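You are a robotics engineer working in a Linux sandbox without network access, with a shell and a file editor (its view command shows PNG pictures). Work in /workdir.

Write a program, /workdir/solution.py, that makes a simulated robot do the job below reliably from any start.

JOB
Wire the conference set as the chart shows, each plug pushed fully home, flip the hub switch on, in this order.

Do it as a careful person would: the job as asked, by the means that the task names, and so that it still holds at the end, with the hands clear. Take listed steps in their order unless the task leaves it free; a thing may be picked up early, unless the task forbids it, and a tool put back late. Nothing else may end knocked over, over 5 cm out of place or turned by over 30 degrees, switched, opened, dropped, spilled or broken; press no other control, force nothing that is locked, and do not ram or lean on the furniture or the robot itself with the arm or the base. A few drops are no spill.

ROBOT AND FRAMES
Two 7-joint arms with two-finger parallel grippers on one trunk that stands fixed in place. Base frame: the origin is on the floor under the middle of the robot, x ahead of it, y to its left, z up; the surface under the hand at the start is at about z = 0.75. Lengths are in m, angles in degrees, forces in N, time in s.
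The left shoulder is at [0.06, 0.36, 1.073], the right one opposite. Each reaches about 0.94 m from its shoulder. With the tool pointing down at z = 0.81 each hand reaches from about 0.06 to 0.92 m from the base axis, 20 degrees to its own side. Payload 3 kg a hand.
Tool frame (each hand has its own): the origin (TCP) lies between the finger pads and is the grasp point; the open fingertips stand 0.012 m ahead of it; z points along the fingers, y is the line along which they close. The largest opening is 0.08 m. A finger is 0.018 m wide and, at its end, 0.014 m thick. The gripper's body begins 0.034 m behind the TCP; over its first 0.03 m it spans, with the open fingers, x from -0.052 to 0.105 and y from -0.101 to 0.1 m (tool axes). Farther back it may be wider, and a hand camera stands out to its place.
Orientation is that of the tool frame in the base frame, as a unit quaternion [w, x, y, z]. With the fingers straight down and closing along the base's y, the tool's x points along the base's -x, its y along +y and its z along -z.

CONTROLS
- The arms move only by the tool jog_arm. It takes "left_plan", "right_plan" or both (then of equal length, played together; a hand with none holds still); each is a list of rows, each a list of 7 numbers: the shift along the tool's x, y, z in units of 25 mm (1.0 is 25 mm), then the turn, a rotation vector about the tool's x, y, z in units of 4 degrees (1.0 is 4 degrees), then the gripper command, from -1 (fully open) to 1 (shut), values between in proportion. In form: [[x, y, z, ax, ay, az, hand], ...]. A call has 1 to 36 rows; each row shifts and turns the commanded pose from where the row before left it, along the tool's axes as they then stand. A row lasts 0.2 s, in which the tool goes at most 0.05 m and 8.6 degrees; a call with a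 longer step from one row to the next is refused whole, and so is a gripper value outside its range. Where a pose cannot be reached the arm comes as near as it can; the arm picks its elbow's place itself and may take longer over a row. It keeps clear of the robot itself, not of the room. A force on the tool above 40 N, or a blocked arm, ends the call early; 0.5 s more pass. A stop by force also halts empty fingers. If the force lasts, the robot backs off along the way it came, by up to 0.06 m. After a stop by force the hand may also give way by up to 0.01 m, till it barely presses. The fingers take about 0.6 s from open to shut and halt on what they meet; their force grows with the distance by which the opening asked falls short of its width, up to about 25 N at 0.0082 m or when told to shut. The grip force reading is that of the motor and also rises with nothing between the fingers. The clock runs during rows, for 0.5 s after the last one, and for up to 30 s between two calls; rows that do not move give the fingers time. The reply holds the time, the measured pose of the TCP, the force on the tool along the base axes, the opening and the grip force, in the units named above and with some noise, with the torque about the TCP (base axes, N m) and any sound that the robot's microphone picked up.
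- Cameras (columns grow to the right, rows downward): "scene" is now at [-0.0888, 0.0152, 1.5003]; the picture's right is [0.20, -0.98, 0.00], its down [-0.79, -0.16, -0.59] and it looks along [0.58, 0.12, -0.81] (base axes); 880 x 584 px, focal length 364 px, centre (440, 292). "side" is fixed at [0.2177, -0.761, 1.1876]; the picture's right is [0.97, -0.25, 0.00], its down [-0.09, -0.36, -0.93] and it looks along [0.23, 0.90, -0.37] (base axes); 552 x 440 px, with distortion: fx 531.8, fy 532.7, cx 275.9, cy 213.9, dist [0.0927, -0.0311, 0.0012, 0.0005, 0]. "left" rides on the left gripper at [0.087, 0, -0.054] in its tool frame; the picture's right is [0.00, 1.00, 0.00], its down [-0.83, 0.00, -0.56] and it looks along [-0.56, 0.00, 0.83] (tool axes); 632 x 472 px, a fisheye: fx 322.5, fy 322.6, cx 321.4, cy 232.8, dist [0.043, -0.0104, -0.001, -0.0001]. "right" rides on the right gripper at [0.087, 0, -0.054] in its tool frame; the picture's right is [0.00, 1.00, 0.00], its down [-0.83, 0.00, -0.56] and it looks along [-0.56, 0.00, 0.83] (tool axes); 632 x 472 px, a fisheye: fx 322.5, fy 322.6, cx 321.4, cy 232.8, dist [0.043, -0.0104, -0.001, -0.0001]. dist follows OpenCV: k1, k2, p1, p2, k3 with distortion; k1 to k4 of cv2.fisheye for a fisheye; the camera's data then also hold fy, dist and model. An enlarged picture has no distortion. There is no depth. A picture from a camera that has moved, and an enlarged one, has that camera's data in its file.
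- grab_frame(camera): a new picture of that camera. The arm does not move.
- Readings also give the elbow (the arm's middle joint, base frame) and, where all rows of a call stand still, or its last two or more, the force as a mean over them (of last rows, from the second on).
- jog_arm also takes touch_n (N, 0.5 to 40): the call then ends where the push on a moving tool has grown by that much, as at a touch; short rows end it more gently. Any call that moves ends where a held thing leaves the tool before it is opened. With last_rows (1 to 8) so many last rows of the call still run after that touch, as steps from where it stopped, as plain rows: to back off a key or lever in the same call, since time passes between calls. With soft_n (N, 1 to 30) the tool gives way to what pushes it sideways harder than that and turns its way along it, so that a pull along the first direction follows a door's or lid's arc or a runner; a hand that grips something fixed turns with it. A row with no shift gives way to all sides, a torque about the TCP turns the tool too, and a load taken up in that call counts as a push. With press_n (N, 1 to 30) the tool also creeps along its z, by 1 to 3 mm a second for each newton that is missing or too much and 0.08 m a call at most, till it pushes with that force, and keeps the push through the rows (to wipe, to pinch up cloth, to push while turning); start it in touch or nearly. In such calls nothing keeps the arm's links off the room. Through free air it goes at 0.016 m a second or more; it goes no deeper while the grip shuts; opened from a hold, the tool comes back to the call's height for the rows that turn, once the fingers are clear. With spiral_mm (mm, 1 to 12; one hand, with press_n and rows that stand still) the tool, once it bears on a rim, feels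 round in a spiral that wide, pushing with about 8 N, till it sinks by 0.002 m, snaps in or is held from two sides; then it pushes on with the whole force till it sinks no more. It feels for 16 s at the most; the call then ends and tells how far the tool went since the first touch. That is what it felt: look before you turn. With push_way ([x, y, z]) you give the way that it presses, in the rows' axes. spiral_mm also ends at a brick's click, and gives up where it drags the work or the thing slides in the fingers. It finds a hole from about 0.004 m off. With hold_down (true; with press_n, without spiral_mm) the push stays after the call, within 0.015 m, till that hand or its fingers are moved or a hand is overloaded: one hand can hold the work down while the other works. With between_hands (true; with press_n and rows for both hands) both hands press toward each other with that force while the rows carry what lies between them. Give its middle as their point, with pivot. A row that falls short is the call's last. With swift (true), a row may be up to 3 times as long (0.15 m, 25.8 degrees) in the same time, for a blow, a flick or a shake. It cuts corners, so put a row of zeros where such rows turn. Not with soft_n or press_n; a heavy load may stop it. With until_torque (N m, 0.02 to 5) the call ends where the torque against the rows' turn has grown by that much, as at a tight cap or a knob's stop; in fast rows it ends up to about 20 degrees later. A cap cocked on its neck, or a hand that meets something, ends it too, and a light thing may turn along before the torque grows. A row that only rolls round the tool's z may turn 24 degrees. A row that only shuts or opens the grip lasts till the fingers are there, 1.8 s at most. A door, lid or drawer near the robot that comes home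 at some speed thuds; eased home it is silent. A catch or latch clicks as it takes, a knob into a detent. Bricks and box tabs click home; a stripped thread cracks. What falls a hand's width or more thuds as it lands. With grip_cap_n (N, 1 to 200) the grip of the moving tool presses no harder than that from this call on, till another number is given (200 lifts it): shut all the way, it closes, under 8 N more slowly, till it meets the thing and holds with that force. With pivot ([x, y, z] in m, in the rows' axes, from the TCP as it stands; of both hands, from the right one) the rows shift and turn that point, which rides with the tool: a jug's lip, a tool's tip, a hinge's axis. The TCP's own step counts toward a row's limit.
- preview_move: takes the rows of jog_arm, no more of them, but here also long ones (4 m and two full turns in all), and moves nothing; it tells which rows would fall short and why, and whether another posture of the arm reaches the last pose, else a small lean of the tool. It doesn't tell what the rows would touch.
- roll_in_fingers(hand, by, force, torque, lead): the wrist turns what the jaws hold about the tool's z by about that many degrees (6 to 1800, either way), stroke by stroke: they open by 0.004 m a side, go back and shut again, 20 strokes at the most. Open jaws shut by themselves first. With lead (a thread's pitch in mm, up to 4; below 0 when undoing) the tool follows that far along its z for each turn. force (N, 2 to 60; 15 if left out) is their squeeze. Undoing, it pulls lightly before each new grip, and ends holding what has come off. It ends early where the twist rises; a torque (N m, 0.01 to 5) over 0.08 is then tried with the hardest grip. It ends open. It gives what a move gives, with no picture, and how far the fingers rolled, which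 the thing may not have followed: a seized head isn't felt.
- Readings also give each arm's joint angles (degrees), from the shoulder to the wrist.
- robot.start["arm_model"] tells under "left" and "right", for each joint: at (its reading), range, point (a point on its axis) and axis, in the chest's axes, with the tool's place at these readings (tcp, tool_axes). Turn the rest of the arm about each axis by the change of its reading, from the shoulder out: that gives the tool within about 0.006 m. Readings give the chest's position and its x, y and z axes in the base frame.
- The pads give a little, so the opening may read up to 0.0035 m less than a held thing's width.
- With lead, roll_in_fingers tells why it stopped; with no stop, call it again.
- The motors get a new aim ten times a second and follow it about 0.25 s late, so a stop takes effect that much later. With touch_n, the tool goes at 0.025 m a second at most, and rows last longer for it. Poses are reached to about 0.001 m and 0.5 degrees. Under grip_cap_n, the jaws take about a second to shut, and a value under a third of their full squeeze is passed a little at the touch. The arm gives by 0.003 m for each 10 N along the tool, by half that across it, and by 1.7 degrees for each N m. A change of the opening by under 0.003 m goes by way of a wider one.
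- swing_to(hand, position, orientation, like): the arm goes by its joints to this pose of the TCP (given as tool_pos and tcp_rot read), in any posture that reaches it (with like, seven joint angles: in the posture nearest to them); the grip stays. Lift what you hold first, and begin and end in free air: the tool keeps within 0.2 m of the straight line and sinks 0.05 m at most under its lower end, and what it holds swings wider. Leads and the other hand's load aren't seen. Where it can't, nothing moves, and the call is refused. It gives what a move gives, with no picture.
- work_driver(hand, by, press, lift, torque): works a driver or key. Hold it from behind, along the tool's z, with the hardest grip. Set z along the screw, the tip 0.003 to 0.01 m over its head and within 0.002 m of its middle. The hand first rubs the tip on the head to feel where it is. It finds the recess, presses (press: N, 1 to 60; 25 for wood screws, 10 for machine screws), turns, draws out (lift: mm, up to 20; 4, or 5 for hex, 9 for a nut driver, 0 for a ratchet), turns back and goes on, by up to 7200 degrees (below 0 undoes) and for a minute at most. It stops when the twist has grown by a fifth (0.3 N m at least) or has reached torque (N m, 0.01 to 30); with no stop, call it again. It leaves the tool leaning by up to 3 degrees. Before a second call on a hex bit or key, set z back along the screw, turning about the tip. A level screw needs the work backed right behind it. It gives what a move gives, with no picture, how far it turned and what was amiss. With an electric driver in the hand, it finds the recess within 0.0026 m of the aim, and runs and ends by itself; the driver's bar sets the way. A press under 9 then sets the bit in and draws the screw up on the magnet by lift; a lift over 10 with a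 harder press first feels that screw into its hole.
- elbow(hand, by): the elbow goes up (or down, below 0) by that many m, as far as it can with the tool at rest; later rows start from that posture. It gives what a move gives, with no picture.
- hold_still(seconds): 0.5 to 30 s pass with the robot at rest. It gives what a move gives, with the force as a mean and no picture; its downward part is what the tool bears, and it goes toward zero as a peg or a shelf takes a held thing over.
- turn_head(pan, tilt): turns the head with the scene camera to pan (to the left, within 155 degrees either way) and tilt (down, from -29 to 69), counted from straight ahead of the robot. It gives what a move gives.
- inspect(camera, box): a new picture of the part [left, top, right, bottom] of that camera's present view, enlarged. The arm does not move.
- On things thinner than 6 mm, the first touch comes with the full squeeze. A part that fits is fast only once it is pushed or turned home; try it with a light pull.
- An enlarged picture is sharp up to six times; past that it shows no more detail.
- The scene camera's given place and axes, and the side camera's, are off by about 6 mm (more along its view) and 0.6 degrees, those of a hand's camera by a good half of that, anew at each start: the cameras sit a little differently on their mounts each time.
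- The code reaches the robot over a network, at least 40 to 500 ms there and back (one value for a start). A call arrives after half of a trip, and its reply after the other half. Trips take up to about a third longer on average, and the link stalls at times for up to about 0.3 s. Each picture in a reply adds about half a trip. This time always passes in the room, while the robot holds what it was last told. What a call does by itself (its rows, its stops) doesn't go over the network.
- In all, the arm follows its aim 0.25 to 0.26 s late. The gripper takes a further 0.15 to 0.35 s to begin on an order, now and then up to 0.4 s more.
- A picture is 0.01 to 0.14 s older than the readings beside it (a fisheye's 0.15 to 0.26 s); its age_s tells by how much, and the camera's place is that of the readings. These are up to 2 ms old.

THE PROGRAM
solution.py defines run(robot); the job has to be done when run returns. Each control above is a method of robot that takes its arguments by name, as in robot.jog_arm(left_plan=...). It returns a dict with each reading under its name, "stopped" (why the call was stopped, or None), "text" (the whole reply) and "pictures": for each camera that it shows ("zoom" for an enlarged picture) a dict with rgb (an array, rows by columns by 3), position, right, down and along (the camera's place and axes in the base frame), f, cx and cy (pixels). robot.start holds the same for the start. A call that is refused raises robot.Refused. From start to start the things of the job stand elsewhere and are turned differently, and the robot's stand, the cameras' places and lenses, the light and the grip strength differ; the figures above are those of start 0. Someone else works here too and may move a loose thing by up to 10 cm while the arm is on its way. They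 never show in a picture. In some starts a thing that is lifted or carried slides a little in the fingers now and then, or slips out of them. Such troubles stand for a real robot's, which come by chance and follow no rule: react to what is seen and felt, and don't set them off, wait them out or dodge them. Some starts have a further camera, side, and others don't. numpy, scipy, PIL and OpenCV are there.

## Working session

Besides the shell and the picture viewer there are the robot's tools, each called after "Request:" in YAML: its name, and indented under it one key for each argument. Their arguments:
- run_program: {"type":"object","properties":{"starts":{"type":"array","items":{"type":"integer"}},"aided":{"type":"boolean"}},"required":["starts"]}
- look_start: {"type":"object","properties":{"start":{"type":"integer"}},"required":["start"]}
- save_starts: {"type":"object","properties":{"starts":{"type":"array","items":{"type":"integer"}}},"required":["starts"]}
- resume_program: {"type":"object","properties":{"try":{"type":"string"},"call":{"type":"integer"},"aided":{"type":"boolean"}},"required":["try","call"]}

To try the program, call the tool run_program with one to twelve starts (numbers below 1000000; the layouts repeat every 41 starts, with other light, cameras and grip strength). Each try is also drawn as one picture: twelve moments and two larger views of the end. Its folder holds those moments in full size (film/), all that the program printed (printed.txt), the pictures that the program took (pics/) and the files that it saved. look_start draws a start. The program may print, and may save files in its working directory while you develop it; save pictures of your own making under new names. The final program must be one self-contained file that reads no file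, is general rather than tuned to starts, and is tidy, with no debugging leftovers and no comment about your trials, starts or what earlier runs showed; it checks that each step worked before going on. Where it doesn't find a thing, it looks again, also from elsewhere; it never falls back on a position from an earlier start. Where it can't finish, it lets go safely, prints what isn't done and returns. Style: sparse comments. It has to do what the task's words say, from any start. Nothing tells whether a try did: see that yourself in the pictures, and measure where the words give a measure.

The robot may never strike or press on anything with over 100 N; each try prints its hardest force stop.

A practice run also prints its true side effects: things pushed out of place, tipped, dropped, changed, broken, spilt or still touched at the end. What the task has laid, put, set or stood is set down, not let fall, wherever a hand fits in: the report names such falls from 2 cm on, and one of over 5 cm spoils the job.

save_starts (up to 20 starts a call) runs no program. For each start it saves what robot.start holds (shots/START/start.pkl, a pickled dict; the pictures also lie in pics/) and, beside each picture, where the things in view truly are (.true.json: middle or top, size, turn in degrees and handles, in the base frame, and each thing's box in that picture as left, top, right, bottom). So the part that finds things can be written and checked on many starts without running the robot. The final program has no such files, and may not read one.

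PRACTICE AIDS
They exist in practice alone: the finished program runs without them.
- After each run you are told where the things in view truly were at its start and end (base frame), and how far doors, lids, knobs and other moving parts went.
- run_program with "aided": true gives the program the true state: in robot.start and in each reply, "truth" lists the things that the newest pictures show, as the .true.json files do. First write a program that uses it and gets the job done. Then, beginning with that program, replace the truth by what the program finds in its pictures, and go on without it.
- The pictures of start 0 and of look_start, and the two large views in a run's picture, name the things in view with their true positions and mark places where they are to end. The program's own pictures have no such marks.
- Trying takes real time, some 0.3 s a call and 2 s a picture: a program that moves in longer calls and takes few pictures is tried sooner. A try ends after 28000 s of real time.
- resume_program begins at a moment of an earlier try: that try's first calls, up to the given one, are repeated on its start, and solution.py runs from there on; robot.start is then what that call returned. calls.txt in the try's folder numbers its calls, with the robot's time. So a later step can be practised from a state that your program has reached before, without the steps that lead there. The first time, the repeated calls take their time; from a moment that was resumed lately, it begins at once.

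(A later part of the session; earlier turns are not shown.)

```bash
cd /workdir && cat src/10_base.py src/20_mount.py src/30_socket.py src/35_block.py src/40_plug.py
```

```text
"""Wires the conference set lead by lead, checks every plug, then switches the hub on."""
from collections import Counter, namedtuple
from copy import copy
from functools import cache
from itertools import product

import cv2
import numpy as np
from scipy import ndimage
from scipy.optimize import least_squares
from scipy.sparse import coo_matrix
from scipy.sparse.csgraph import dijkstra
from scipy.spatial.transform import Rotation

MM = 0.001
TABLE = 0.75
UP = np.array([0.0, 0.0, 1.0])
SOCKET_HEIGHT = 32 * MM
HUB_PITCH = 38 * MM

# Sizes in mm. The chart gives each lead the sockets of its own colour; slot counts leftward from the hub's middle.
Kind = namedtuple("Kind", "slot width height pin hole")
KINDS = {
    "black": Kind(2, 12, 12, 9, (3.3,)),
    "white": Kind(1, 17, 10, 9, (6.6, 2.9)),
    "red": Kind(0, 12, 12, 14, (2.3,)),
    "blue": Kind(-1, 12, 12, 14, (2.3,)),
    "green": Kind(-2, 16, 13, 13, (6.5, 4.7)),
}
HALF_BODY = 14 * MM
PLUG_RADIUS = 36 * MM
LEAD_LENGTH = 0.51

# A plug (middle of its body), a socket (middle of its mouth) or the power block (middle of its top).
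Sighting = namedtuple("Sighting", "point yaw score")


def heading(yaw):
    return np.array([np.cos(np.radians(yaw)), np.sin(np.radians(yaw)), 0.0])


def bearing(way):
    return np.degrees(np.arctan2(way[1], way[0]))


def wrap(angle):
    return (angle + 180) % 360 - 180


def frame(yaw, pitch=0.0, roll=0.0):
    """Axes ahead, left and up of a thing; pitch raises its nose."""
    return Rotation.from_euler("ZYX", [yaw, -pitch, roll], degrees=True).as_matrix()


def tool_axes(yaw=0.0, pitch=0.0):
    """Fingers down with the camera behind them; pitch leans the fingers ahead."""
    return frame(yaw, pitch) @ np.diag([-1.0, 1.0, -1.0])


def at_height(point, z):
    return np.array([point[0], point[1], z])


def box_corners(xs, ys, zs):
    return np.array([(x, y, z) for x in xs for y in ys for z in zs], float)


class View:
    """A picture with the place and the axes (right, down, along) of its camera."""

    def __init__(self, picture, position=None, axes=None):
        self.picture = picture
        self.rgb = picture["rgb"].astype(np.float32)
        self.position = np.asarray(picture["position"] if position is None else position, float)
        self.axes = np.column_stack([picture[k] for k in ("right", "down", "along")]) if axes is None else axes
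        self.focal = np.array([picture["f"], picture.get("fy", picture["f"])])
        self.centre = np.array([picture["cx"], picture["cy"]]) - 0.5
        self.clear = np.pad(np.ones(np.array(self.rgb.shape[:2]) - 2, np.float32), 1)

    def project(self, points):
        return self.to_pixels((np.asarray(points) - self.position) @ self.axes)

    def to_pixels(self, local):
        if self.picture.get("model") == "fisheye":
            radius = np.linalg.norm(local[..., :2], axis=-1, keepdims=True) + 1e-12
            angle = np.arctan2(radius, local[..., 2:])
            bent = angle * (1 + sum(k * angle ** (2 * i + 2) for i, k in enumerate(self.picture["dist"])))
            return self.centre + self.focal * local[..., :2] * bent / radius
        return self.centre + self.focal * local[..., :2] / np.maximum(local[..., 2:], 1e-3)

    def at_pixels(self, pixels, image=None):
        grid = np.clip(pixels, -1e4, 1e4).astype(np.float32)
        return cv2.remap(self.rgb if image is None else image, grid[..., 0], grid[..., 1], cv2.INTER_LINEAR,
                         borderMode=cv2.BORDER_REPLICATE)

    def sample(self, points, cell):
        """Colours at a grid of points that lie `cell` apart."""
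        reach = np.linalg.norm(points.reshape(-1, 3).mean(0) - self.position)
        blur = 0.4 * cell * self.focal[0] / reach
        return self.at_pixels(self.project(points), cv2.GaussianBlur(self.rgb, (0, 0), blur) if blur > 0.5 else None)

    def shows(self, points):
        pixels = np.clip(self.project(points), 0, np.array(self.clear.shape[::-1]) - 1).round().astype(int)
        return self.clear[pixels[..., 1], pixels[..., 0]] > 0

    def hide(self, corners):
        outline = cv2.convexHull(np.clip(self.project(corners), -1e4, 1e4).astype(np.int32))
        cv2.fillConvexPoly(self.clear, outline, 0)

    def slide_to(self, point, z):
        """The point at height z that is seen in the same direction."""
        ray = point - self.position
        return self.position + ray * (z - self.position[2]) / ray[..., 2:]


def tones(rgb):
    """Log brightness and two colour axes, which shade leaves nearly alone."""
    total = rgb.sum(-1) + 24
    return np.stack([np.log(total), 2.5 * (rgb[..., 0] - rgb[..., 1]) / total,
                     1.5 * (2 * rgb[..., 2] - rgb[..., 0] - rgb[..., 1]) / total], -1).astype(np.float32)


def strongest(response, offsets):
    """Place and height of the peak in each row."""
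    rows = np.arange(len(response))
    best = np.clip(response.argmax(1), 1, len(offsets) - 2)
    low, mid, high = (response[rows, best + k] for k in (-1, 0, 1))
    shift = np.clip(0.5 * (high - low) / np.maximum(2 * mid - low - high, 1e-6), -1, 1)
    return offsets[best] + shift * (offsets[1] - offsets[0]), mid


def slopes(view, image, pixels, normals, span):
    """Slope of the image along each normal, within span pixels of its point."""
    offsets = np.arange(-span - 1, span + 1.01, 0.5)
    tangents = normals[:, ::-1] * [1, -1]
    lines = pixels[:, None] + offsets[:, None] * normals[:, None]
    values = np.mean([view.at_pixels(lines + k * tangents[:, None], image) for k in (-2, -1, 0, 1, 2)], axis=0)
    return 2 * ndimage.gaussian_filter1d(values, 2.0, axis=1, order=1, mode="nearest"), offsets


def pixel_normals(start, end):
    along = end - start
    return along[:, ::-1] * [1, -1] / (np.linalg.norm(along, axis=1, keepdims=True) + 1e-9)


MOUNT_PLACE = np.array([0.0866, 0.0, -0.0537])
MOUNT_AXES = np.array([[0.0, -0.827, -0.5622], [1.0, 0.0, 0.0], [0.0, -0.5622, 0.827]])
# Edges of a black finger pad, in mm in the tool frame, y from its gripping face.
PAD_EDGES = np.array([
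    [(7, 1.0, 10.6), (7, 8.5, 10.8)],
    [(8.8, 9.12, 7.0), (8.8, 9.06, -4.8)],
    [(7.5, 7.9, -5.7), (-7.8, 7.95, -5.6)],
    [(-8.8, 7.0, -5.6), (-8.8, 0.9, -5.4)],
]) * MM


def fit_mount(picture, opening):
    """Place and axes of a hand camera in its tool frame, from where it sees the finger pads."""
    view = View(picture)
    grey = np.log(view.rgb.mean(2) + 12)
    steps = np.linspace(0, 1, 10)[:, None, None]
    points = (PAD_EDGES[:, 0] + steps * (PAD_EDGES[:, 1] - PAD_EDGES[:, 0])).reshape(-1, 3) + [0, opening / 2, 0]
    along = np.tile(PAD_EDGES[:, 1] - PAD_EDGES[:, 0], (len(steps), 1)) * 0.01
    points, along = np.vstack([points, points * [1, -1, 1]]), np.vstack([along, along * [-1, 1, -1]])

    def mount(x):
        return MOUNT_PLACE + MOUNT_AXES @ x[:3] * 3 * MM, MOUNT_AXES @ Rotation.from_rotvec(x[3:] * 0.004).as_matrix()

    def seen(x, where):
        place, axes = mount(x)
        return view.to_pixels((where - place) @ axes)

    normals = pixel_normals(seen(np.zeros(6), points), seen(np.zeros(6), points + along))
    span = np.arange(-10, 10.1, 0.6) * MM
    shifts = np.stack(np.meshgrid(span, span, np.arange(-18, 18.1, 1.5) * MM), -1).reshape(-1, 3)
    pixels = seen(np.zeros(6), points - (shifts @ MOUNT_AXES.T)[:, None])
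    gap = 0.006 * view.focal[0]
    smooth = cv2.GaussianBlur(grey, (0, 0), gap / 2)
    contrast = view.at_pixels(pixels + gap * normals, smooth) - view.at_pixels(pixels - gap * normals, smooth)
    x = np.r_[shifts[np.tanh(2 * contrast).mean(1).argmax()] / (3 * MM), 0, 0, 0]
    for reach in (8, 4, 3):
        pixels = seen(x, points)
        found = pixels + strongest(*slopes(view, view.rgb.mean(2), pixels, normals, reach))[0][:, None] * normals
        fit = least_squares(lambda v: np.r_[((seen(v, points) - found) * normals).sum(1), 1.5 * v], x, loss="soft_l1")
        x = fit.x
    return mount(x) if np.mean(np.abs(fit.fun[:-6]) < 1.2) > 0.8 else None


PAINTS = {"black": (30, 30, 28), "white": (122, 122, 116), "red": (125, 25, 22), "blue": (25, 52, 125), "green": (25, 88, 38)}


def box_distance(a, b, half_a, half_b, radius):
    da, db = np.abs(a) - half_a + radius, np.abs(b) - half_b + radius
    return np.hypot(np.maximum(da, 0), np.maximum(db, 0)) + np.minimum(np.maximum(da, db), 0) - radius


def face_parts(colour, a, b, soft):
    """Shares of plate, rim and hole at a (sideways) and b (upward), in mm from a socket's middle."""
    size = KINDS[colour].hole
    hole = np.hypot(a, b) - size[0] if len(size) == 1 else box_distance(a, b, *size, 0)
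    plate = box_distance(a, b + 1, 13.5, 11.5, 4 if colour == "green" else 2)
    return [0.5 - 0.5 * np.tanh(d / soft) for d in (plate, hole - 0.65, hole)]


def face_template(colour, cell):
    a, b = np.meshgrid(np.arange(-18, 18.01, cell), np.arange(15, -15.01, -cell))
    image = np.full(a.shape + (3,), 100.0)
    for share, rgb in zip(face_parts(colour, a, b, cell), (PAINTS[colour], (95, 95, 95), (25, 24, 22))):
        image += share[..., None] * (np.array(rgb) - image)
    return tones(image)


def scan_sockets(view, colour, point, yaws, half_width, half_height, cell=0.75):
    """Likely sockets of this colour around a point at socket height, best first."""
    template = face_template(colour, cell)
    a, b = np.meshgrid(np.arange(-half_width / MM - 18, half_width / MM + 18, cell),
                       np.arange(half_height / MM + 15, -half_height / MM - 15, -cell))
    rows, columns = (n // 2 for n in template.shape[:2])
    energy = ((template - template.mean((0, 1))) ** 2).sum()
    found = []
    for yaw in yaws:
        grid = point + (a[..., None] * heading(yaw + 90) + b[..., None] * UP) * MM
        image = tones(view.sample(grid, cell * MM))
        gain = cv2.matchTemplate(image, template, cv2.TM_CCOEFF) / energy
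        score = cv2.matchTemplate(image, template, cv2.TM_CCOEFF_NORMED) * np.clip(gain / 0.4, 0, 1)
        for i, j in zip(*np.nonzero((score > 0.45) & (score == ndimage.maximum_filter(score, 15)))):
            if view.shows(grid[i + rows, j + columns]):
                found.append(Sighting(view.slide_to(grid[i + rows, j + columns], point[2]), yaw, float(score[i, j])))
    return distinct(found, 20 * MM)


def distinct(things, gap):
    kept = []
    for thing in sorted(things, key=lambda t: -t.score):
        if all(np.linalg.norm(thing.point[:2] - other.point[:2]) > gap for other in kept):
            kept.append(thing)
    return kept


def fit_socket(view, colour, guess):
    """Refines a socket's place and heading; the score is the share of the picture that the model explains."""
    a, b = np.meshgrid(np.arange(-17, 17.01, 0.4), np.arange(-15.5, 14, 0.4))
    soft = max(0.35, 1.5 * np.linalg.norm(guess.point - view.position) / view.focal[0] / MM)
    point, yaw = guess.point, guess.yaw
    for blur in (1.2, 0.3):
        grid = point + (a[..., None] * heading(yaw + 90) + b[..., None] * UP) * MM
        seen = ndimage.minimum_filter(view.shows(grid), 1 + 2 * int(blur / 0.3))
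        if seen.mean() < 0.3:
            return guess._replace(score=0.0)
        colours = cv2.GaussianBlur(view.sample(grid, 0.4 * MM), (0, 0), blur / 0.4)[seen].astype(float)
        rays, level = grid[seen] - view.position, np.stack([np.ones_like(a), a, b], -1)[seen]

        def explain(x):
            middle, way = point + [x[0] * MM, x[1] * MM, 0], heading(yaw + x[2])
            hits = (view.position - middle + rays * ((middle - view.position) @ way / (rays @ way))[:, None]) / MM
            parts = face_parts(colour, hits @ np.cross(UP, way), hits[:, 2], np.hypot(soft, 1.2 * blur))
            basis = np.column_stack([level, *parts, parts[0] * level[:, 1], parts[0] * level[:, 2]])
            paints = np.linalg.solve(basis.T @ basis + 1e-3 * np.eye(8), basis.T @ colours)
            return (colours - basis @ paints).ravel(), paints[0], paints[0] + paints[3]

        fit = least_squares(lambda x: explain(x)[0], np.zeros(3), method="lm", x_scale=[1, 1, 3], max_nfev=40, ftol=1e-4)
        _, face, plate = explain(fit.x)
        point, yaw = point + [fit.x[0] * MM, fit.x[1] * MM, 0], yaw + fit.x[2]
    plain = colours - level @ np.linalg.lstsq(level, colours, rcond=None)[0]
    score = 1 - (fit.fun ** 2).sum() / ((plain ** 2).sum() + 1e-6)
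    return Sighting(point, yaw, score * (paint_name(100 * np.maximum(plate, 0) / np.maximum(face, 1)) == colour))


def paint_name(rgb):
    return min(PAINTS, key=lambda name: np.linalg.norm((tones(rgb) - tones(np.array(PAINTS[name]))) * [0.5, 1, 1]))


def find_socket(view, colour, guess, half_width=15 * MM, half_height=12 * MM):
    for rough in scan_sockets(view, colour, guess.point, guess.yaw + np.array([-12, 0, 12]), half_width, half_height)[:2]:
        socket = fit_socket(view, colour, rough)
        if rough.score > 0.6 and socket.score > 0.8:
            return socket
    return None


BLOCK_SIZE = np.array([88, 76, 56]) * MM


def level_grid(middle, yaw, half_length, half_width, cell):
    """Points of a level patch; rows run along the heading, columns to its left."""
    a, b = np.meshgrid(*(np.arange(-int(h / cell), int(h / cell) + 1) * cell for h in (half_length, half_width)),
                       indexing="ij")
    return middle + a[..., None] * heading(yaw) + b[..., None] * heading(yaw + 90)


def block_template(cell):
    """The power block's top: a light label with a title, the voltage and small print."""
    a, b, _ = np.moveaxis(level_grid(np.zeros(3), 0, 0.040, 0.034, cell), -1, 0) / MM
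    patches = [(0, 0, 30, 27.5, 0.35), (20.5, 0, 2.2, 22, -0.35), (5.5, 12, 4, 11, -0.3), (-15.5, 1.5, 8.5, 21.5, -0.1)]
    return sum(tone * (0.5 - 0.5 * np.tanh(box_distance(a - at_a, b - at_b, half_a, half_b, 0) * MM / cell))
               for at_a, at_b, half_a, half_b, tone in patches).astype(np.float32)


def edges(grey, blur):
    return np.tanh(np.stack([ndimage.gaussian_filter(grey, blur, order=o, mode="nearest") for o in ((1, 0), (0, 1))],
                            -1) * blur * 10)


def find_block(view, middle, reach, yaws):
    """Middle of the power block's top, its heading and how well it matches."""
    best = Sighting(middle, 0.0, -1.0)
    for cell in (2 * MM, 0.5 * MM):
        template, best = edges(block_template(cell), 2 * MM / cell), best._replace(score=-1.0)
        rows, columns = (n // 2 for n in template.shape[:2])
        for yaw in yaws:
            grid = level_grid(middle, yaw, reach + 0.04, reach + 0.034, cell)
            image = edges(tones(view.sample(grid, 3 * MM))[..., 0], 2 * MM / cell)
            gain = cv2.matchTemplate(image, template, cv2.TM_CCOEFF) / (template.var() * template.size)
            score = cv2.matchTemplate(image, template, cv2.TM_CCOEFF_NORMED) * np.clip(gain / 0.4, 0, 1)
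            i, j = np.unravel_index(score.argmax(), score.shape)
            if score[i, j] > best.score:
                best = Sighting(grid[i + rows, j + columns], yaw, float(score[i, j]))
        middle, reach, yaws = best.point, 5 * MM, best.yaw + np.arange(-5, 5.1, 0.5)
    return best


def disc(width, cell):
    return cv2.getStructuringElement(cv2.MORPH_ELLIPSE, (int(width / cell) | 1,) * 2)


def ramp(value, low, high):
    return np.clip((value - low) / (high - low), 0, 1).astype(np.float32)


def lead_shares(view, grid, cell):
    """How much each point of a level grid looks like a part of each lead."""
    rgb = view.sample(grid, cell)
    shown = view.shows(grid)
    light, red, blue = np.moveaxis(tones(rgb * 100 / np.median(rgb[shown if shown.any() else ~shown] + 1, axis=0)), -1, 0)
    grey = ramp(np.hypot(red, blue), 0.45, 0.25) * shown
    pale = (light + 1.5 * blue * grey).astype(np.float32)
    thin, wide = disc(7 * MM, cell), disc(30 * MM, cell)
    floor = cv2.morphologyEx(cv2.morphologyEx(pale, cv2.MORPH_CLOSE, thin), cv2.MORPH_OPEN, wide)
    usual = cv2.medianBlur(np.clip((pale - 4) * 80, 0, 255).astype(np.uint8), int(0.06 / cell) | 1) / 80 + 4
    floor = np.maximum(floor, usual - 0.05)
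    ceiling = cv2.morphologyEx(cv2.morphologyEx(light, cv2.MORPH_OPEN, thin), cv2.MORPH_CLOSE, wide)
    fringe = cv2.dilate(ramp(blue, 0.35, 0.6), disc(6 * MM, cell))
    return {"black": ramp(ceiling - light, 0.4, 0.8) * grey, "white": ramp(pale - floor, 0.12, 0.4) * grey * (1 - fringe),
            "red": ramp(red, 0.3, 0.8) * shown, "blue": ramp(blue, 0.35, 0.8) * shown,
            "green": ramp(-red - np.maximum(blue, 0), 0.25, 0.6) * shown}


@cache
def plug_parts(colour):
    """Corners of a plug's body, its boot and the start of its cable; x is ahead, from the body's middle."""
    half = np.array([HALF_BODY / MM, KINDS[colour].width / 2, KINDS[colour].height / 2]) - 3
    ball = np.delete(box_corners(*[(-1, 0, 1)] * 3), 13, axis=0)
    body = [corner * half + 2.9 * way / np.linalg.norm(way)
            for corner in box_corners(*[(-1, 1)] * 3) for way in ball if min(corner * way) >= 0]
    rings = [[(x, r * np.cos(t), r * np.sin(t)) for t in np.arange(8) * np.pi / 4]
             for x, r in ((-14, 4.15), (-23, 2.75), (-23, 1.9), (-33, 1.9))]
    return [np.array(body) * MM, np.vstack(rings[:2]) * MM, np.vstack(rings[2:]) * MM]


def silhouette(view, parts, point, yaw, cell):
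    """What a level plug covers, in this view, of the level grid around its middle."""
    half = int(PLUG_RADIUS / cell)
    image = np.zeros((6 * half + 3,) * 2, np.float32)
    for part in parts:
        cells = (view.slide_to(point + part @ frame(yaw).T, point[2]) - point)[:, 1::-1] / cell + half
        cv2.fillConvexPoly(image, cv2.convexHull(np.round(48 * cells + 16).astype(np.int32)), 1, shift=4)
    return cv2.resize(image, (2 * half + 1,) * 2, interpolation=cv2.INTER_AREA)


def plug_template(view, colour, point, yaw, cell):
    """Weights that reward a plug's outline, as this view sees it, and nothing like it close around."""
    inside = silhouette(view, plug_parts(colour), point, yaw, cell)
    around = cv2.dilate(inside, disc(7 * MM, cell)) - inside
    return inside / inside.sum() - around / around.sum()


def match_plugs(view, colour, grid, cell, share):
    """Plugs of this colour on a level grid, best first."""
    body = cv2.GaussianBlur(share, (0, 0), 5 * MM / cell)
    peaks = np.argwhere((body > 0.35) & (body == ndimage.maximum_filter(body, int(0.016 / cell))))
    play = int(0.012 / cell)
    margin = int(PLUG_RADIUS / cell) + play
    padded = np.pad(share, margin)
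    found = []
    for i, j in sorted(peaks, key=lambda p: -body[tuple(p)])[:12]:
        patch = padded[i:i + 2 * margin + 1, j:j + 2 * margin + 1]

        def match(yaw):
            score = cv2.matchTemplate(patch, plug_template(view, colour, grid[i, j], yaw, cell), cv2.TM_CCORR)
            shift = np.array(np.unravel_index(score.argmax(), score.shape)) - play
            return Sighting(grid[i, j] + np.r_[shift, 0] * cell, wrap(yaw), float(score.max()))

        rough = max(map(match, range(-180, 180, 12)), key=lambda s: s.score)
        found.append(max(map(match, range(rough.yaw - 8, rough.yaw + 9)), key=lambda s: s.score))
    return distinct(found, 18 * MM)


def likeness(rgb, colour):
    """Rises where a picture passes from its surroundings onto a plug of this colour."""
    light, red, blue = np.moveaxis(tones(rgb), -1, 0)
    return {"black": 0.75 * (blue - red) - 0.15 * light, "white": 2 * light, "red": red, "blue": blue, "green": -red}[colour]


def match_outline(view, colour, guess, reach, cell, turns, rear=-np.inf, front=np.inf):
    """The level plug near a guess whose outline fits best; only the part from `rear` to `front` counts."""
    near = level_grid(np.zeros(3), 0, PLUG_RADIUS, PLUG_RADIUS, cell)
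    grid = level_grid(guess.point, 0, reach + PLUG_RADIUS, reach + PLUG_RADIUS, cell)
    image = edges(likeness(view.sample(grid, cell), colour), 1.0) * view.shows(grid)[..., None]
    found = []
    for yaw in guess.yaw + np.array(turns):
        template = edges(0.1 * silhouette(view, plug_parts(colour)[:2], guess.point, yaw, cell), 1.0)
        template[(near @ heading(yaw) < rear) | (near @ heading(yaw) > front)] = 0
        score = cv2.matchTemplate(image, template, cv2.TM_CCORR) / np.abs(template).sum()
        i, j = np.unravel_index(score.argmax(), score.shape)
        found.append(Sighting(grid[i + len(near) // 2, j + len(near) // 2], wrap(yaw), score[i, j]))
    return max(found, key=lambda plug: plug.score)


def fit_plug(view, colour, guess):
    """Refines a loose plug's place and heading by its outline and scores it by its colour."""
    plug = match_outline(view, colour, guess, 12 * MM, 0.7 * MM, range(-16, 17, 4))
    # The shaded back of a white plug can't be told from the table.
    plug = match_outline(view, colour, plug, 7 * MM, 0.3 * MM, np.arange(-3, 3.1, 0.5),
                         -9 * MM if colour == "white" else -np.inf)
    share = lead_shares(view, level_grid(plug.point, 0, PLUG_RADIUS, PLUG_RADIUS, MM), MM)[colour]
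    return plug._replace(score=float((share * plug_template(view, colour, plug.point, plug.yaw, MM)).sum()))


def fit_seated_plug(view, colour, socket):
    """Middle of the front of a seated plug, seen from above."""
    plug = socket._replace(point=socket.point - HALF_BODY * heading(socket.yaw))
    plug = match_outline(view, colour, plug, 0.035, 0.7 * MM, range(-24, 25, 4))
    # The plug's front runs into its mirror image on the glossy plate.
    plug = match_outline(view, colour, plug, 4 * MM, 0.25 * MM, np.arange(-3, 3.1, 0.5), front=10 * MM)
    return plug._replace(point=plug.point + HALF_BODY * heading(plug.yaw))


def fit_front(view, near):
    """The nearest point of a device's front, from the dark line where that meets the table."""
    grid = level_grid(near.point - SOCKET_HEIGHT * UP, near.yaw, 8 * MM, 26 * MM, 0.2 * MM)[:, ::2]
    ahead, left = np.linspace(-8, 8, len(grid)), np.linspace(-26, 26, grid.shape[1])
    grey = tones(view.sample(grid, 0.2 * MM))[..., 0].T
    places, depths = strongest(ndimage.gaussian_filter(grey, 2, order=(0, 2), mode="nearest"), ahead)
    tilts, levels = (values.reshape(-1, 1) for values in np.meshgrid(np.arange(-0.12, 0.12, 0.004), ahead))
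    lines = (np.abs(places - levels - tilts * left) < 0.25) & (depths > 0.005)
    line = lines[lines.sum(1).argmax()]
    if line.mean() < 0.25:
        return None
    tilt, level = np.polyfit(left[line], places[line], 1)
    return Sighting(near.point + level * MM * heading(near.yaw), near.yaw - np.degrees(tilt), line.mean())
```

```bash
cd /workdir && cat src/45_joints.py src/50_arm.py src/60_bench.py src/65_trace.py
```

```text
EASY = 0.25


class Linkage:
    """An arm's joints, to foresee how it will move between poses."""

    def __init__(self, model, chest):
        self.chest = np.array(chest)
        self.at, self.range, self.points, self.axes, self.tcp, self.tool = (
            np.array(model[key], float) for key in ("at", "range", "point", "axis", "tcp", "tool_axes"))

    def pose(self, joints):
        """The tool's place and axes, its Jacobian and a point of each joint."""
        turn, shift, points, axes = np.eye(3), self.chest, [], []
        turns = Rotation.from_rotvec(self.axes * np.radians(joints - self.at)[:, None]).as_matrix()
        for point, axis, own in zip(self.points, self.axes, turns):
            points.append(turn @ point + shift)
            axes.append(turn @ axis)
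            turn, shift = turn @ own, shift + turn @ (point - own @ point)
        place = turn @ self.tcp + shift
        return place, turn @ self.tool.T, np.hstack([np.cross(axes, place - points), axes]).T, np.array(points)

    def solve(self, joints, place, axes, rounds):
        for _ in range(rounds):
            now, now_axes, jacobian, _ = self.pose(joints)
            error = np.r_[place - now, Rotation.from_matrix(axes @ now_axes.T).as_rotvec()]
            step = np.degrees(jacobian.T @ np.linalg.solve(jacobian @ jacobian.T + 1e-4 * np.eye(6), error))
            joints = joints + step / max(1, np.abs(step).max() / 15)
        return joints

    def ease(self, joints, path, wall):
        """The least margin, along a path, to singular postures, joint limits and the side wall; 1 is ample."""
        least = 1.0
        for place, axes in between(path, 0.03):
            joints = self.solve(joints, place, axes, 2)
            now, _, jacobian, points = self.pose(joints)
            least = min(least, np.linalg.svd(jacobian, compute_uv=False)[-1] / 0.1,
                        (joints - self.range[:, 0]).min() / 12, (self.range[:, 1] - joints).min() / 12,
                        (wall - points[3:5, 1] - [0.12, 0.1]).min() / 0.04, 1 - np.linalg.norm(now - place) / 0.01)
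            if least < 0:
                break
        return least

    def easiest_posture(self, path, wall):
        """Strain and joint angles of the best posture in which to begin a path."""
        place, axes = path[0]
        outward, yaw = bearing(place - self.points[0]), bearing(-axes[:, 0])
        options = []
        for swivel, twist in product((0, -30, 30, -60, 60), (0, -100, 100)):
            seed = np.array([swivel - outward, 20 + abs(swivel) / 3, -swivel, 130, twist, abs(twist) / 3, 0])
            seed[6] = wrap(yaw - outward - twist + 45) - 45
            joints = self.solve(seed, place, axes, 20)
            ease = self.ease(joints, path, wall)
            strain = 5 * max(0.7 - ease, 0) + np.abs(joints[[2, 4]]).sum() / 120
            options.append((strain if ease > EASY else np.inf, joints))
        return min(options, key=lambda option: option[0])


def between(path, step):
    """Poses along a path, no more than a step or 7.5 degrees apart; the first is left out."""
    for (start, start_axes), (end, end_axes) in zip(path, path[1:]):
        turn = Rotation.from_matrix(start_axes.T @ end_axes).as_rotvec()
        count = int(max(1, np.ceil(np.linalg.norm(end - start) / step), np.ceil(np.linalg.norm(turn) / 0.13)))
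        for share in np.arange(1, count + 1) / count:
            yield start + share * (end - start), start_axes @ Rotation.from_rotvec(share * turn).as_matrix()


class Arm:
    """One arm with its gripper and camera; keeps track of the commanded pose."""

    def __init__(self, robot, side):
        self.robot, self.side = robot, side
        self.sign = 1 if side == "left" else -1
        self.reply = robot.start
        self.aim, self.aim_axes = self.position, self.axes
        self.width = self.opening
        self.mount = MOUNT_PLACE, MOUNT_AXES
        self.linkage = Linkage(robot.start["arm_model"][side], robot.start["chest position"])
        self.table, self.felt_table = TABLE, False
        self.snapped = False

    @property
    def position(self):
        return np.array(self.reply[self.side + "_tool_pos"])

    @property
    def axes(self):
        return Rotation.from_quat(np.roll(self.reply[self.side + "_tcp_rot"], -1)).as_matrix()

    @property
    def force(self):
        return np.array(self.reply[self.side + "_wrist_force"])

    @property
    def opening(self):
        return self.reply[self.side + "_opening"]

    @property
    def joints(self):
        return np.array(self.reply[self.side + "_joint angles"])

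    def follow(self, path, width=None, step=0.04, still=0, **options):
        """Goes through the poses (place, axes); tells whether it got to the end."""
        if width is not None:
            self.width = width
        grip = float(np.clip(1 - self.width / 0.04, -1, 1))
        rows = []
        for place, axes in between([(self.aim, self.aim_axes)] + path, step):
            turn = Rotation.from_matrix(self.aim_axes.T @ axes).as_rotvec(degrees=True)
            rows.append([*(self.aim_axes.T @ (place - self.aim) / 0.025).tolist(), *(turn / 4).tolist(), grip])
            self.aim, self.aim_axes = place, axes
        rows += [[0, 0, 0, 0, 0, 0, grip]] * still
        for first in range(0, len(rows), 36):
            self.reply = self.robot.jog_arm(**{self.side + "_plan": rows[first:first + 36]}, **options)
            self.snapped |= "snap" in self.reply["text"]
            if self.reply["stopped"]:
                break
        if self.reply["stopped"] or "out of reach" in self.reply["text"]:
            self.aim, self.aim_axes = self.position, self.axes
        return not self.reply["stopped"]

    def swing(self, place, axes, posture, splits=2):
        """Goes to a pose by the joints; a way that is refused is taken in halves."""
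        turn = Rotation.from_matrix([self.aim_axes, axes])
        try:
            self.reply = self.robot.swing_to(hand=self.side, position=place.tolist(), like=posture.tolist(),
                                             orientation=np.roll(turn[1].as_quat(), 1).tolist())
        except self.robot.Refused:
            if not splits:
                return self.go(place, axes)
            return (self.swing((self.aim + place) / 2, turn.mean().as_matrix(), (self.joints + posture) / 2, splits - 1)
                    and self.swing(place, axes, posture, splits - 1))
        self.aim, self.aim_axes = (self.position, self.axes) if self.reply["stopped"] else (place, axes)
        return not self.reply["stopped"]

    def go(self, place, axes=None, **options):
        return self.follow([(np.asarray(place, float), self.aim_axes if axes is None else axes)], **options)

    def shift(self, by, **options):
        return self.go(self.aim + by, **options)

    def set_width(self, width):
        self.follow([], width=width, still=1)

    def close_in(self, path, way):
        """Ends a path slowly along a way, so that friction evens out, and notes how far the tool stays off to the side."""
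        place, axes = path[-1]
        if not self.follow(path[:-1] + [(place - back * MM * way, axes) for back in (9, 6, 4, 2, 0)], step=0.02):
            return False
        error = self.position - place
        self.aim = place + 0.7 * (error - way * (error @ way))
        return True

    def view_of(self, picture):
        axes = View(picture).axes @ MOUNT_AXES.T
        view = View(picture, self.position + axes @ self.mount[0], axes @ self.mount[1])
        inner = self.opening / 2 / MM
        parts = [box_corners((-10, 10), (inner - 1, inner + 15), (-7, 11)),
                 np.vstack([box_corners((-10, 10), (inner + 7, inner + 16), [-6]),
                            box_corners((-11.5, 11.5), (inner + 14, inner + 27), (-21, -36))])]
        for part in parts + [p * [1, -1, 1] for p in parts] + [box_corners((-80, 20), (-100, 100), (-33, -50))]:
            view.hide(self.position + part @ axes.T * MM)
        return view

    def look(self, point=None, radius=None):
        if point is None:
            return self.view_of(self.robot.grab_frame(camera=self.side)["pictures"][self.side])
        whole = View(self.robot.start["pictures"][self.side], self.position + self.axes @ self.mount[0],
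                     self.axes @ self.mount[1])
        half = whole.focal[0] * np.arctan(radius / np.linalg.norm(point - whole.position))
        return self.view_of(zoom(self.robot, self.side, whole, whole.project(point) + [[-half], [half]]))

    def calibrate(self):
        mount = fit_mount(self.look(self.position, self.opening / 2 + 0.022).picture, self.opening)
        self.mount = mount or self.mount
        return mount is not None


def zoom(robot, camera, whole, pixels):
    size = np.array(whole.rgb.shape[1::-1])
    low = np.clip(pixels.min(0), 0, size - 30)
    high = np.clip(pixels.max(0), low + 30, size)
    return robot.inspect(camera=camera, box=[int(v) for v in (*low, *high)])["pictures"]["zoom"]

# Boxes in mm (ahead, left, up) from the table under a socket.
BASE = ((0, 88), (-38, 38), (0, 56))
MICROPHONE = [BASE, ((50, 80), (-6, 6), (56, 140)), ((28, 62), (-12, 12), (140, 197))]
DEVICE_SHAPES = {"black": [BASE], "white": [BASE, ((19, 70), (-37, 37), (66, 122)), ((11, 19), (-14, 14), (80, 108))],
                 "red": MICROPHONE, "blue": MICROPHONE, "green": [((0, 88), (-70, 70), (0, 150))]}
HUB_SHAPE = [((0, 88), (-103, 103), (0, 56)), ((30, 44), (-72, -48), (56, 72))]
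SEATED_PLUG = ((-48, 0), (-9, 9), (25, 39))
SIDE_WALL = 0.517
FRONT_EDGE = 0.252
BENCH_CELL = 1.5 * MM
TRACE_STEP = 5 * MM
ENDS = ("device", "hub")


class Bench:
    """Where the sockets, the loose plugs and the cables are."""

    def __init__(self, robot):
        self.robot = robot
        self.camera_error = np.zeros(6)
        self.whole = self.view = self.grid = self.hub = None
        self.devices, self.loose, self.shares, self.cables, self.lines = {}, {}, {}, {}, {}
        self.empty, self.plugged = {}, set()

    @property
    def middle(self):
        return self.hub.point[1] if self.hub else 0.0

    @property
    def wall(self):
        return self.middle + SIDE_WALL

    @property
    def rear(self):
        """How far ahead the front of a device is when it stands at the rail."""
        return max(socket.point[0] for socket in (self.hub, *self.devices.values()))

    def on_table(self, points):
        return (points[..., 0] > FRONT_EDGE) & (np.abs(points[..., 1] - self.middle) < SIDE_WALL - 0.01)

    def socket(self, colour, end):
        if end == "device":
            return self.devices.get(colour)
        return self.hub._replace(point=self.hub.point + KINDS[colour].slot * HUB_PITCH * heading(self.hub.yaw + 90))

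    def set_socket(self, colour, end, socket):
        if end == "device":
            self.devices[colour] = socket
        else:
            self.hub = socket._replace(point=socket.point - KINDS[colour].slot * HUB_PITCH * heading(socket.yaw + 90))

    def open_ends(self, colour):
        return [end for end in ENDS if (colour, end) not in self.plugged]

    def solids(self, plugs=True):
        """Origin, axes and limits of each box that stands in the hand's way."""
        shapes = [(self.hub, HUB_SHAPE)] + [(socket, DEVICE_SHAPES[colour]) for colour, socket in self.devices.items()]
        shapes += [(self.socket(*port), [SEATED_PLUG]) for port in self.plugged if plugs]
        return [(at_height(socket.point, TABLE), frame(socket.yaw), np.array(box) * MM)
                for socket, boxes in shapes for box in boxes]

    def head_view(self, picture, error):
        view = View(picture)
        view.position = view.position + 8 * MM * error[:3]
        view.axes = Rotation.from_rotvec(0.01 * error[3:]).as_matrix() @ view.axes
        return view

    def look(self):
        if self.whole is None:
            self.robot.turn_head(pan=3, tilt=52)
            self.whole = View(self.robot.grab_frame(camera="scene")["pictures"]["scene"])
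        corners = box_corners((0.29, 0.68), (self.middle - 0.48, self.middle + 0.48), [TABLE])
        self.read(self.head_view(zoom(self.robot, "scene", self.whole, self.whole.project(corners)), self.camera_error))

    def read(self, view):
        self.read_sockets(view)
        if self.hub:
            self.view = view
            self.grid, self.shares, self.loose = self.read_leads(view)
            self.cables = {colour: long_parts(share) for colour, share in self.shares.items()}
            for colour, plugs in self.loose.items():
                if sum(plug.score > 0.62 for plug in plugs) > len(self.open_ends(colour)):
                    self.plugged.discard(max(((colour, end) for end in ENDS if (colour, end) in self.empty.keys() & self.plugged),
                                             key=self.empty.get, default=None))
                del plugs[len(self.open_ends(colour)):]
                line = self.lines[colour] = trace_lead(self, colour)
                plugs[:] = map(facing_away, plugs, (line, line[::-1]))

    def cable_at(self, colour, points):
        """How much these points in space are in line with a part of that lead."""
        return on_grid(self.cables[colour], self.grid, self.view.slide_to(points, self.grid[0, 0, 2]))

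    def unwired(self):
        return {colour for colour in KINDS if len(self.open_ends(colour)) == 2}

    def crossing(self, colour):
        """The leads that cross this one."""
        return {other for other, line in self.lines.items()
                if other != colour and (np.linalg.norm(line[:, None] - self.lines[colour], axis=2) < TRACE_STEP).any()}

    def read_sockets(self, view):
        found = {}
        for colour in KINDS:
            rough = [socket for x in (0.585, 0.5) for socket in scan_sockets(
                view, colour, np.array([x, self.middle, TABLE + SOCKET_HEIGHT]), [0], 0.56, 0.07, cell=1.0)]
            fits = [(fit_socket(view, colour, socket), socket.score) for socket in distinct(rough, 0.02)[:3] if socket.score > 0.66]
            found[colour] = [socket for socket, score in fits if socket.score > max(0.82, 1.62 - score)]
        votes = [(colour, socket, socket.point - [0, KINDS[colour].slot * HUB_PITCH, 0])
                 for colour in KINDS for socket in found[colour]]
        rows = [{colour: socket for colour, socket, other in votes if np.linalg.norm(other - middle) < 0.025}
                for _, _, middle in votes if not self.hub or np.linalg.norm(middle - self.hub.point) < 0.105]
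        row = max(rows, key=len, default={})
        if len(row) < (1 if self.hub else 3):
            row = {}
        yaw = np.median([socket.yaw for socket in row.values()] or 0)
        seen = {(colour, "hub"): socket._replace(yaw=yaw) for colour, socket in row.items()}
        for colour in KINDS if row or self.hub else ():
            if others := [socket for socket in found[colour] if socket is not row.get(colour)]:
                seen[colour, "device"] = others[0]
        self.empty = {port: socket.score for port, socket in seen.items()}
        for port, socket in seen.items():
            if port not in self.plugged:
                self.set_socket(*port, socket)

    def read_leads(self, view):
        for origin, axes, box in self.solids():
            view.hide(origin + box_corners(*(box + [-3 * MM, 3 * MM])) @ axes.T)
        grid = level_grid(np.array([0.42, self.middle, TABLE + 6 * MM]), 0, 0.19, 0.52, BENCH_CELL)
        shares = {colour: share * self.on_table(grid) for colour, share in lead_shares(view, grid, BENCH_CELL).items()}
        return grid, shares, {colour: [plug for plug in match_plugs(view, colour, grid, BENCH_CELL, share)[:2]
                                       if plug.score > 0.45] for colour, share in shares.items()}

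    def align(self, hand_views):
        """Corrects the head camera by the plugs that the hand cameras see too."""
        pairs = [(far.point, near.point) for view in hand_views for colour, plugs in self.read_leads(view)[2].items()
                 for near in plugs for far in self.loose[colour] if np.linalg.norm(near.point - far.point) < 0.035]
        if pairs:
            far, near = map(np.array, zip(*pairs))
            picture, pixels = self.view.picture, self.view.project(far)
            self.camera_error = least_squares(
                lambda x: np.r_[(self.head_view(picture, x).project(near) - pixels).ravel() / 3, x], np.zeros(6),
                loss="soft_l1").x
            self.read(self.head_view(picture, self.camera_error))


def long_parts(share):
    """A slightly widened mask of a lead, without specks."""
    labels, _ = ndimage.label(cv2.dilate(share, disc(10 * MM, BENCH_CELL)) > 0.4)
    areas = np.bincount(labels.ravel()) * BENCH_CELL ** 2
    return (labels > 0) & (areas[labels] > 0.0007)


def on_grid(image, grid, points):
    """Values of an image over a level grid at these points."""
    cells = (points - grid[0, 0])[..., :2] / (grid[1, 0, 0] - grid[0, 0, 0])
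    return ndimage.map_coordinates(image.astype(np.float32), np.moveaxis(cells, -1, 0), order=1)



def grid_graph(cost):
    """Joins each cell to its eight neighbours."""
    nodes = np.arange(cost.size).reshape(cost.shape)
    first, second = np.hstack([[a.ravel(), b.ravel()] for a, b in (
        (nodes[1:], nodes[:-1]), (nodes[:, 1:], nodes[:, :-1]),
        (nodes[1:, 1:], nodes[:-1, :-1]), (nodes[1:, :-1], nodes[:-1, 1:]))])
    lengths = np.hypot(*np.subtract(np.divmod(first, cost.shape[1]), np.divmod(second, cost.shape[1])))
    return coo_matrix((lengths * (cost.flat[first] + cost.flat[second]) / 2, (first, second)), (cost.size,) * 2).tocsr()


def shortest_way(graph, start, end):
    before, nodes = dijkstra(graph, False, end, return_predecessors=True)[1], [start]
    while nodes[-1] != end:
        nodes.append(before[nodes[-1]])
    return nodes


def way_round(cost, start, bend, end):
    """Out to the bend of a loop along one strand, and back along the other."""
    out = shortest_way(grid_graph(cost), start, bend)
    used = np.zeros(cost.shape, bool)
    used.flat[out] = True
    return out + shortest_way(grid_graph(cost * (1 + 3 * ndimage.binary_dilation(used, iterations=2))), bend, end)


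def trace_lead(bench, colour):
    """Points along a lead, from a loose plug to its other end; none if it isn't seen."""
    points, share = bench.grid[::2, ::2], (bench.shares[colour] * bench.cables[colour])[::2, ::2]
    own = share.ravel() > 0.4
    if own.sum() < 20:
        return np.empty((0, 3))
    unseen = ~(bench.on_table(points) & bench.view.shows(points))
    toll = np.where(unseen, 1, np.where(sum(bench.cables.values())[::2, ::2], 5, 30))
    cost = 2 * BENCH_CELL * (1 + toll * ramp(share, 0.6, 0.1))
    graph, points = grid_graph(cost), points.reshape(-1, 3)

    def farthest(sources, limit):
        distance = dijkstra(graph, False, sources, min_only=True)
        return np.where(own & (distance < limit), distance, -1).argmax()

    known = [plug.point for plug in bench.loose[colour]]
    known += [bench.view.slide_to(bench.socket(*port).point - [0.05, 0, 0], points[0, 2])
              for port in sorted(bench.plugged) if port[0] == colour]
    ends = [(np.linalg.norm(points - point, axis=1) + ~own).argmin() for point in known]
    while len(ends) < 2:
        ends.insert(0, farthest(ends or [ndimage.uniform_filter(share, 25).argmax()], 1.7 * LEAD_LENGTH))
    nodes = shortest_way(graph, *ends)
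    if len(nodes) * 2 * BENCH_CELL < LEAD_LENGTH / 2:
        nodes = way_round(cost, ends[0], farthest(ends, 0.85 * LEAD_LENGTH), ends[1])
        for plug in bench.loose[colour][:len(nodes) > 60]:
            nodes = min(nodes, nodes[::-1], key=lambda way: np.abs((points[way[:30]] - plug.point) @ heading(plug.yaw + 90)).sum())
    line = ndimage.gaussian_filter1d(points[nodes], 2.5, axis=0, mode="nearest")
    run = np.r_[0, np.cumsum(np.linalg.norm(np.diff(line, axis=0), axis=1))]
    return np.column_stack([np.interp(np.arange(0, run[-1], TRACE_STEP), run, axis) for axis in line.T])


def facing_away(plug, line):
    """A plug points away from its cable."""
    backward = len(line) > 12 and (line[6:12].mean(0) - plug.point) @ heading(plug.yaw) > 0.02
    return plug._replace(yaw=wrap(plug.yaw + 180 * backward))
```

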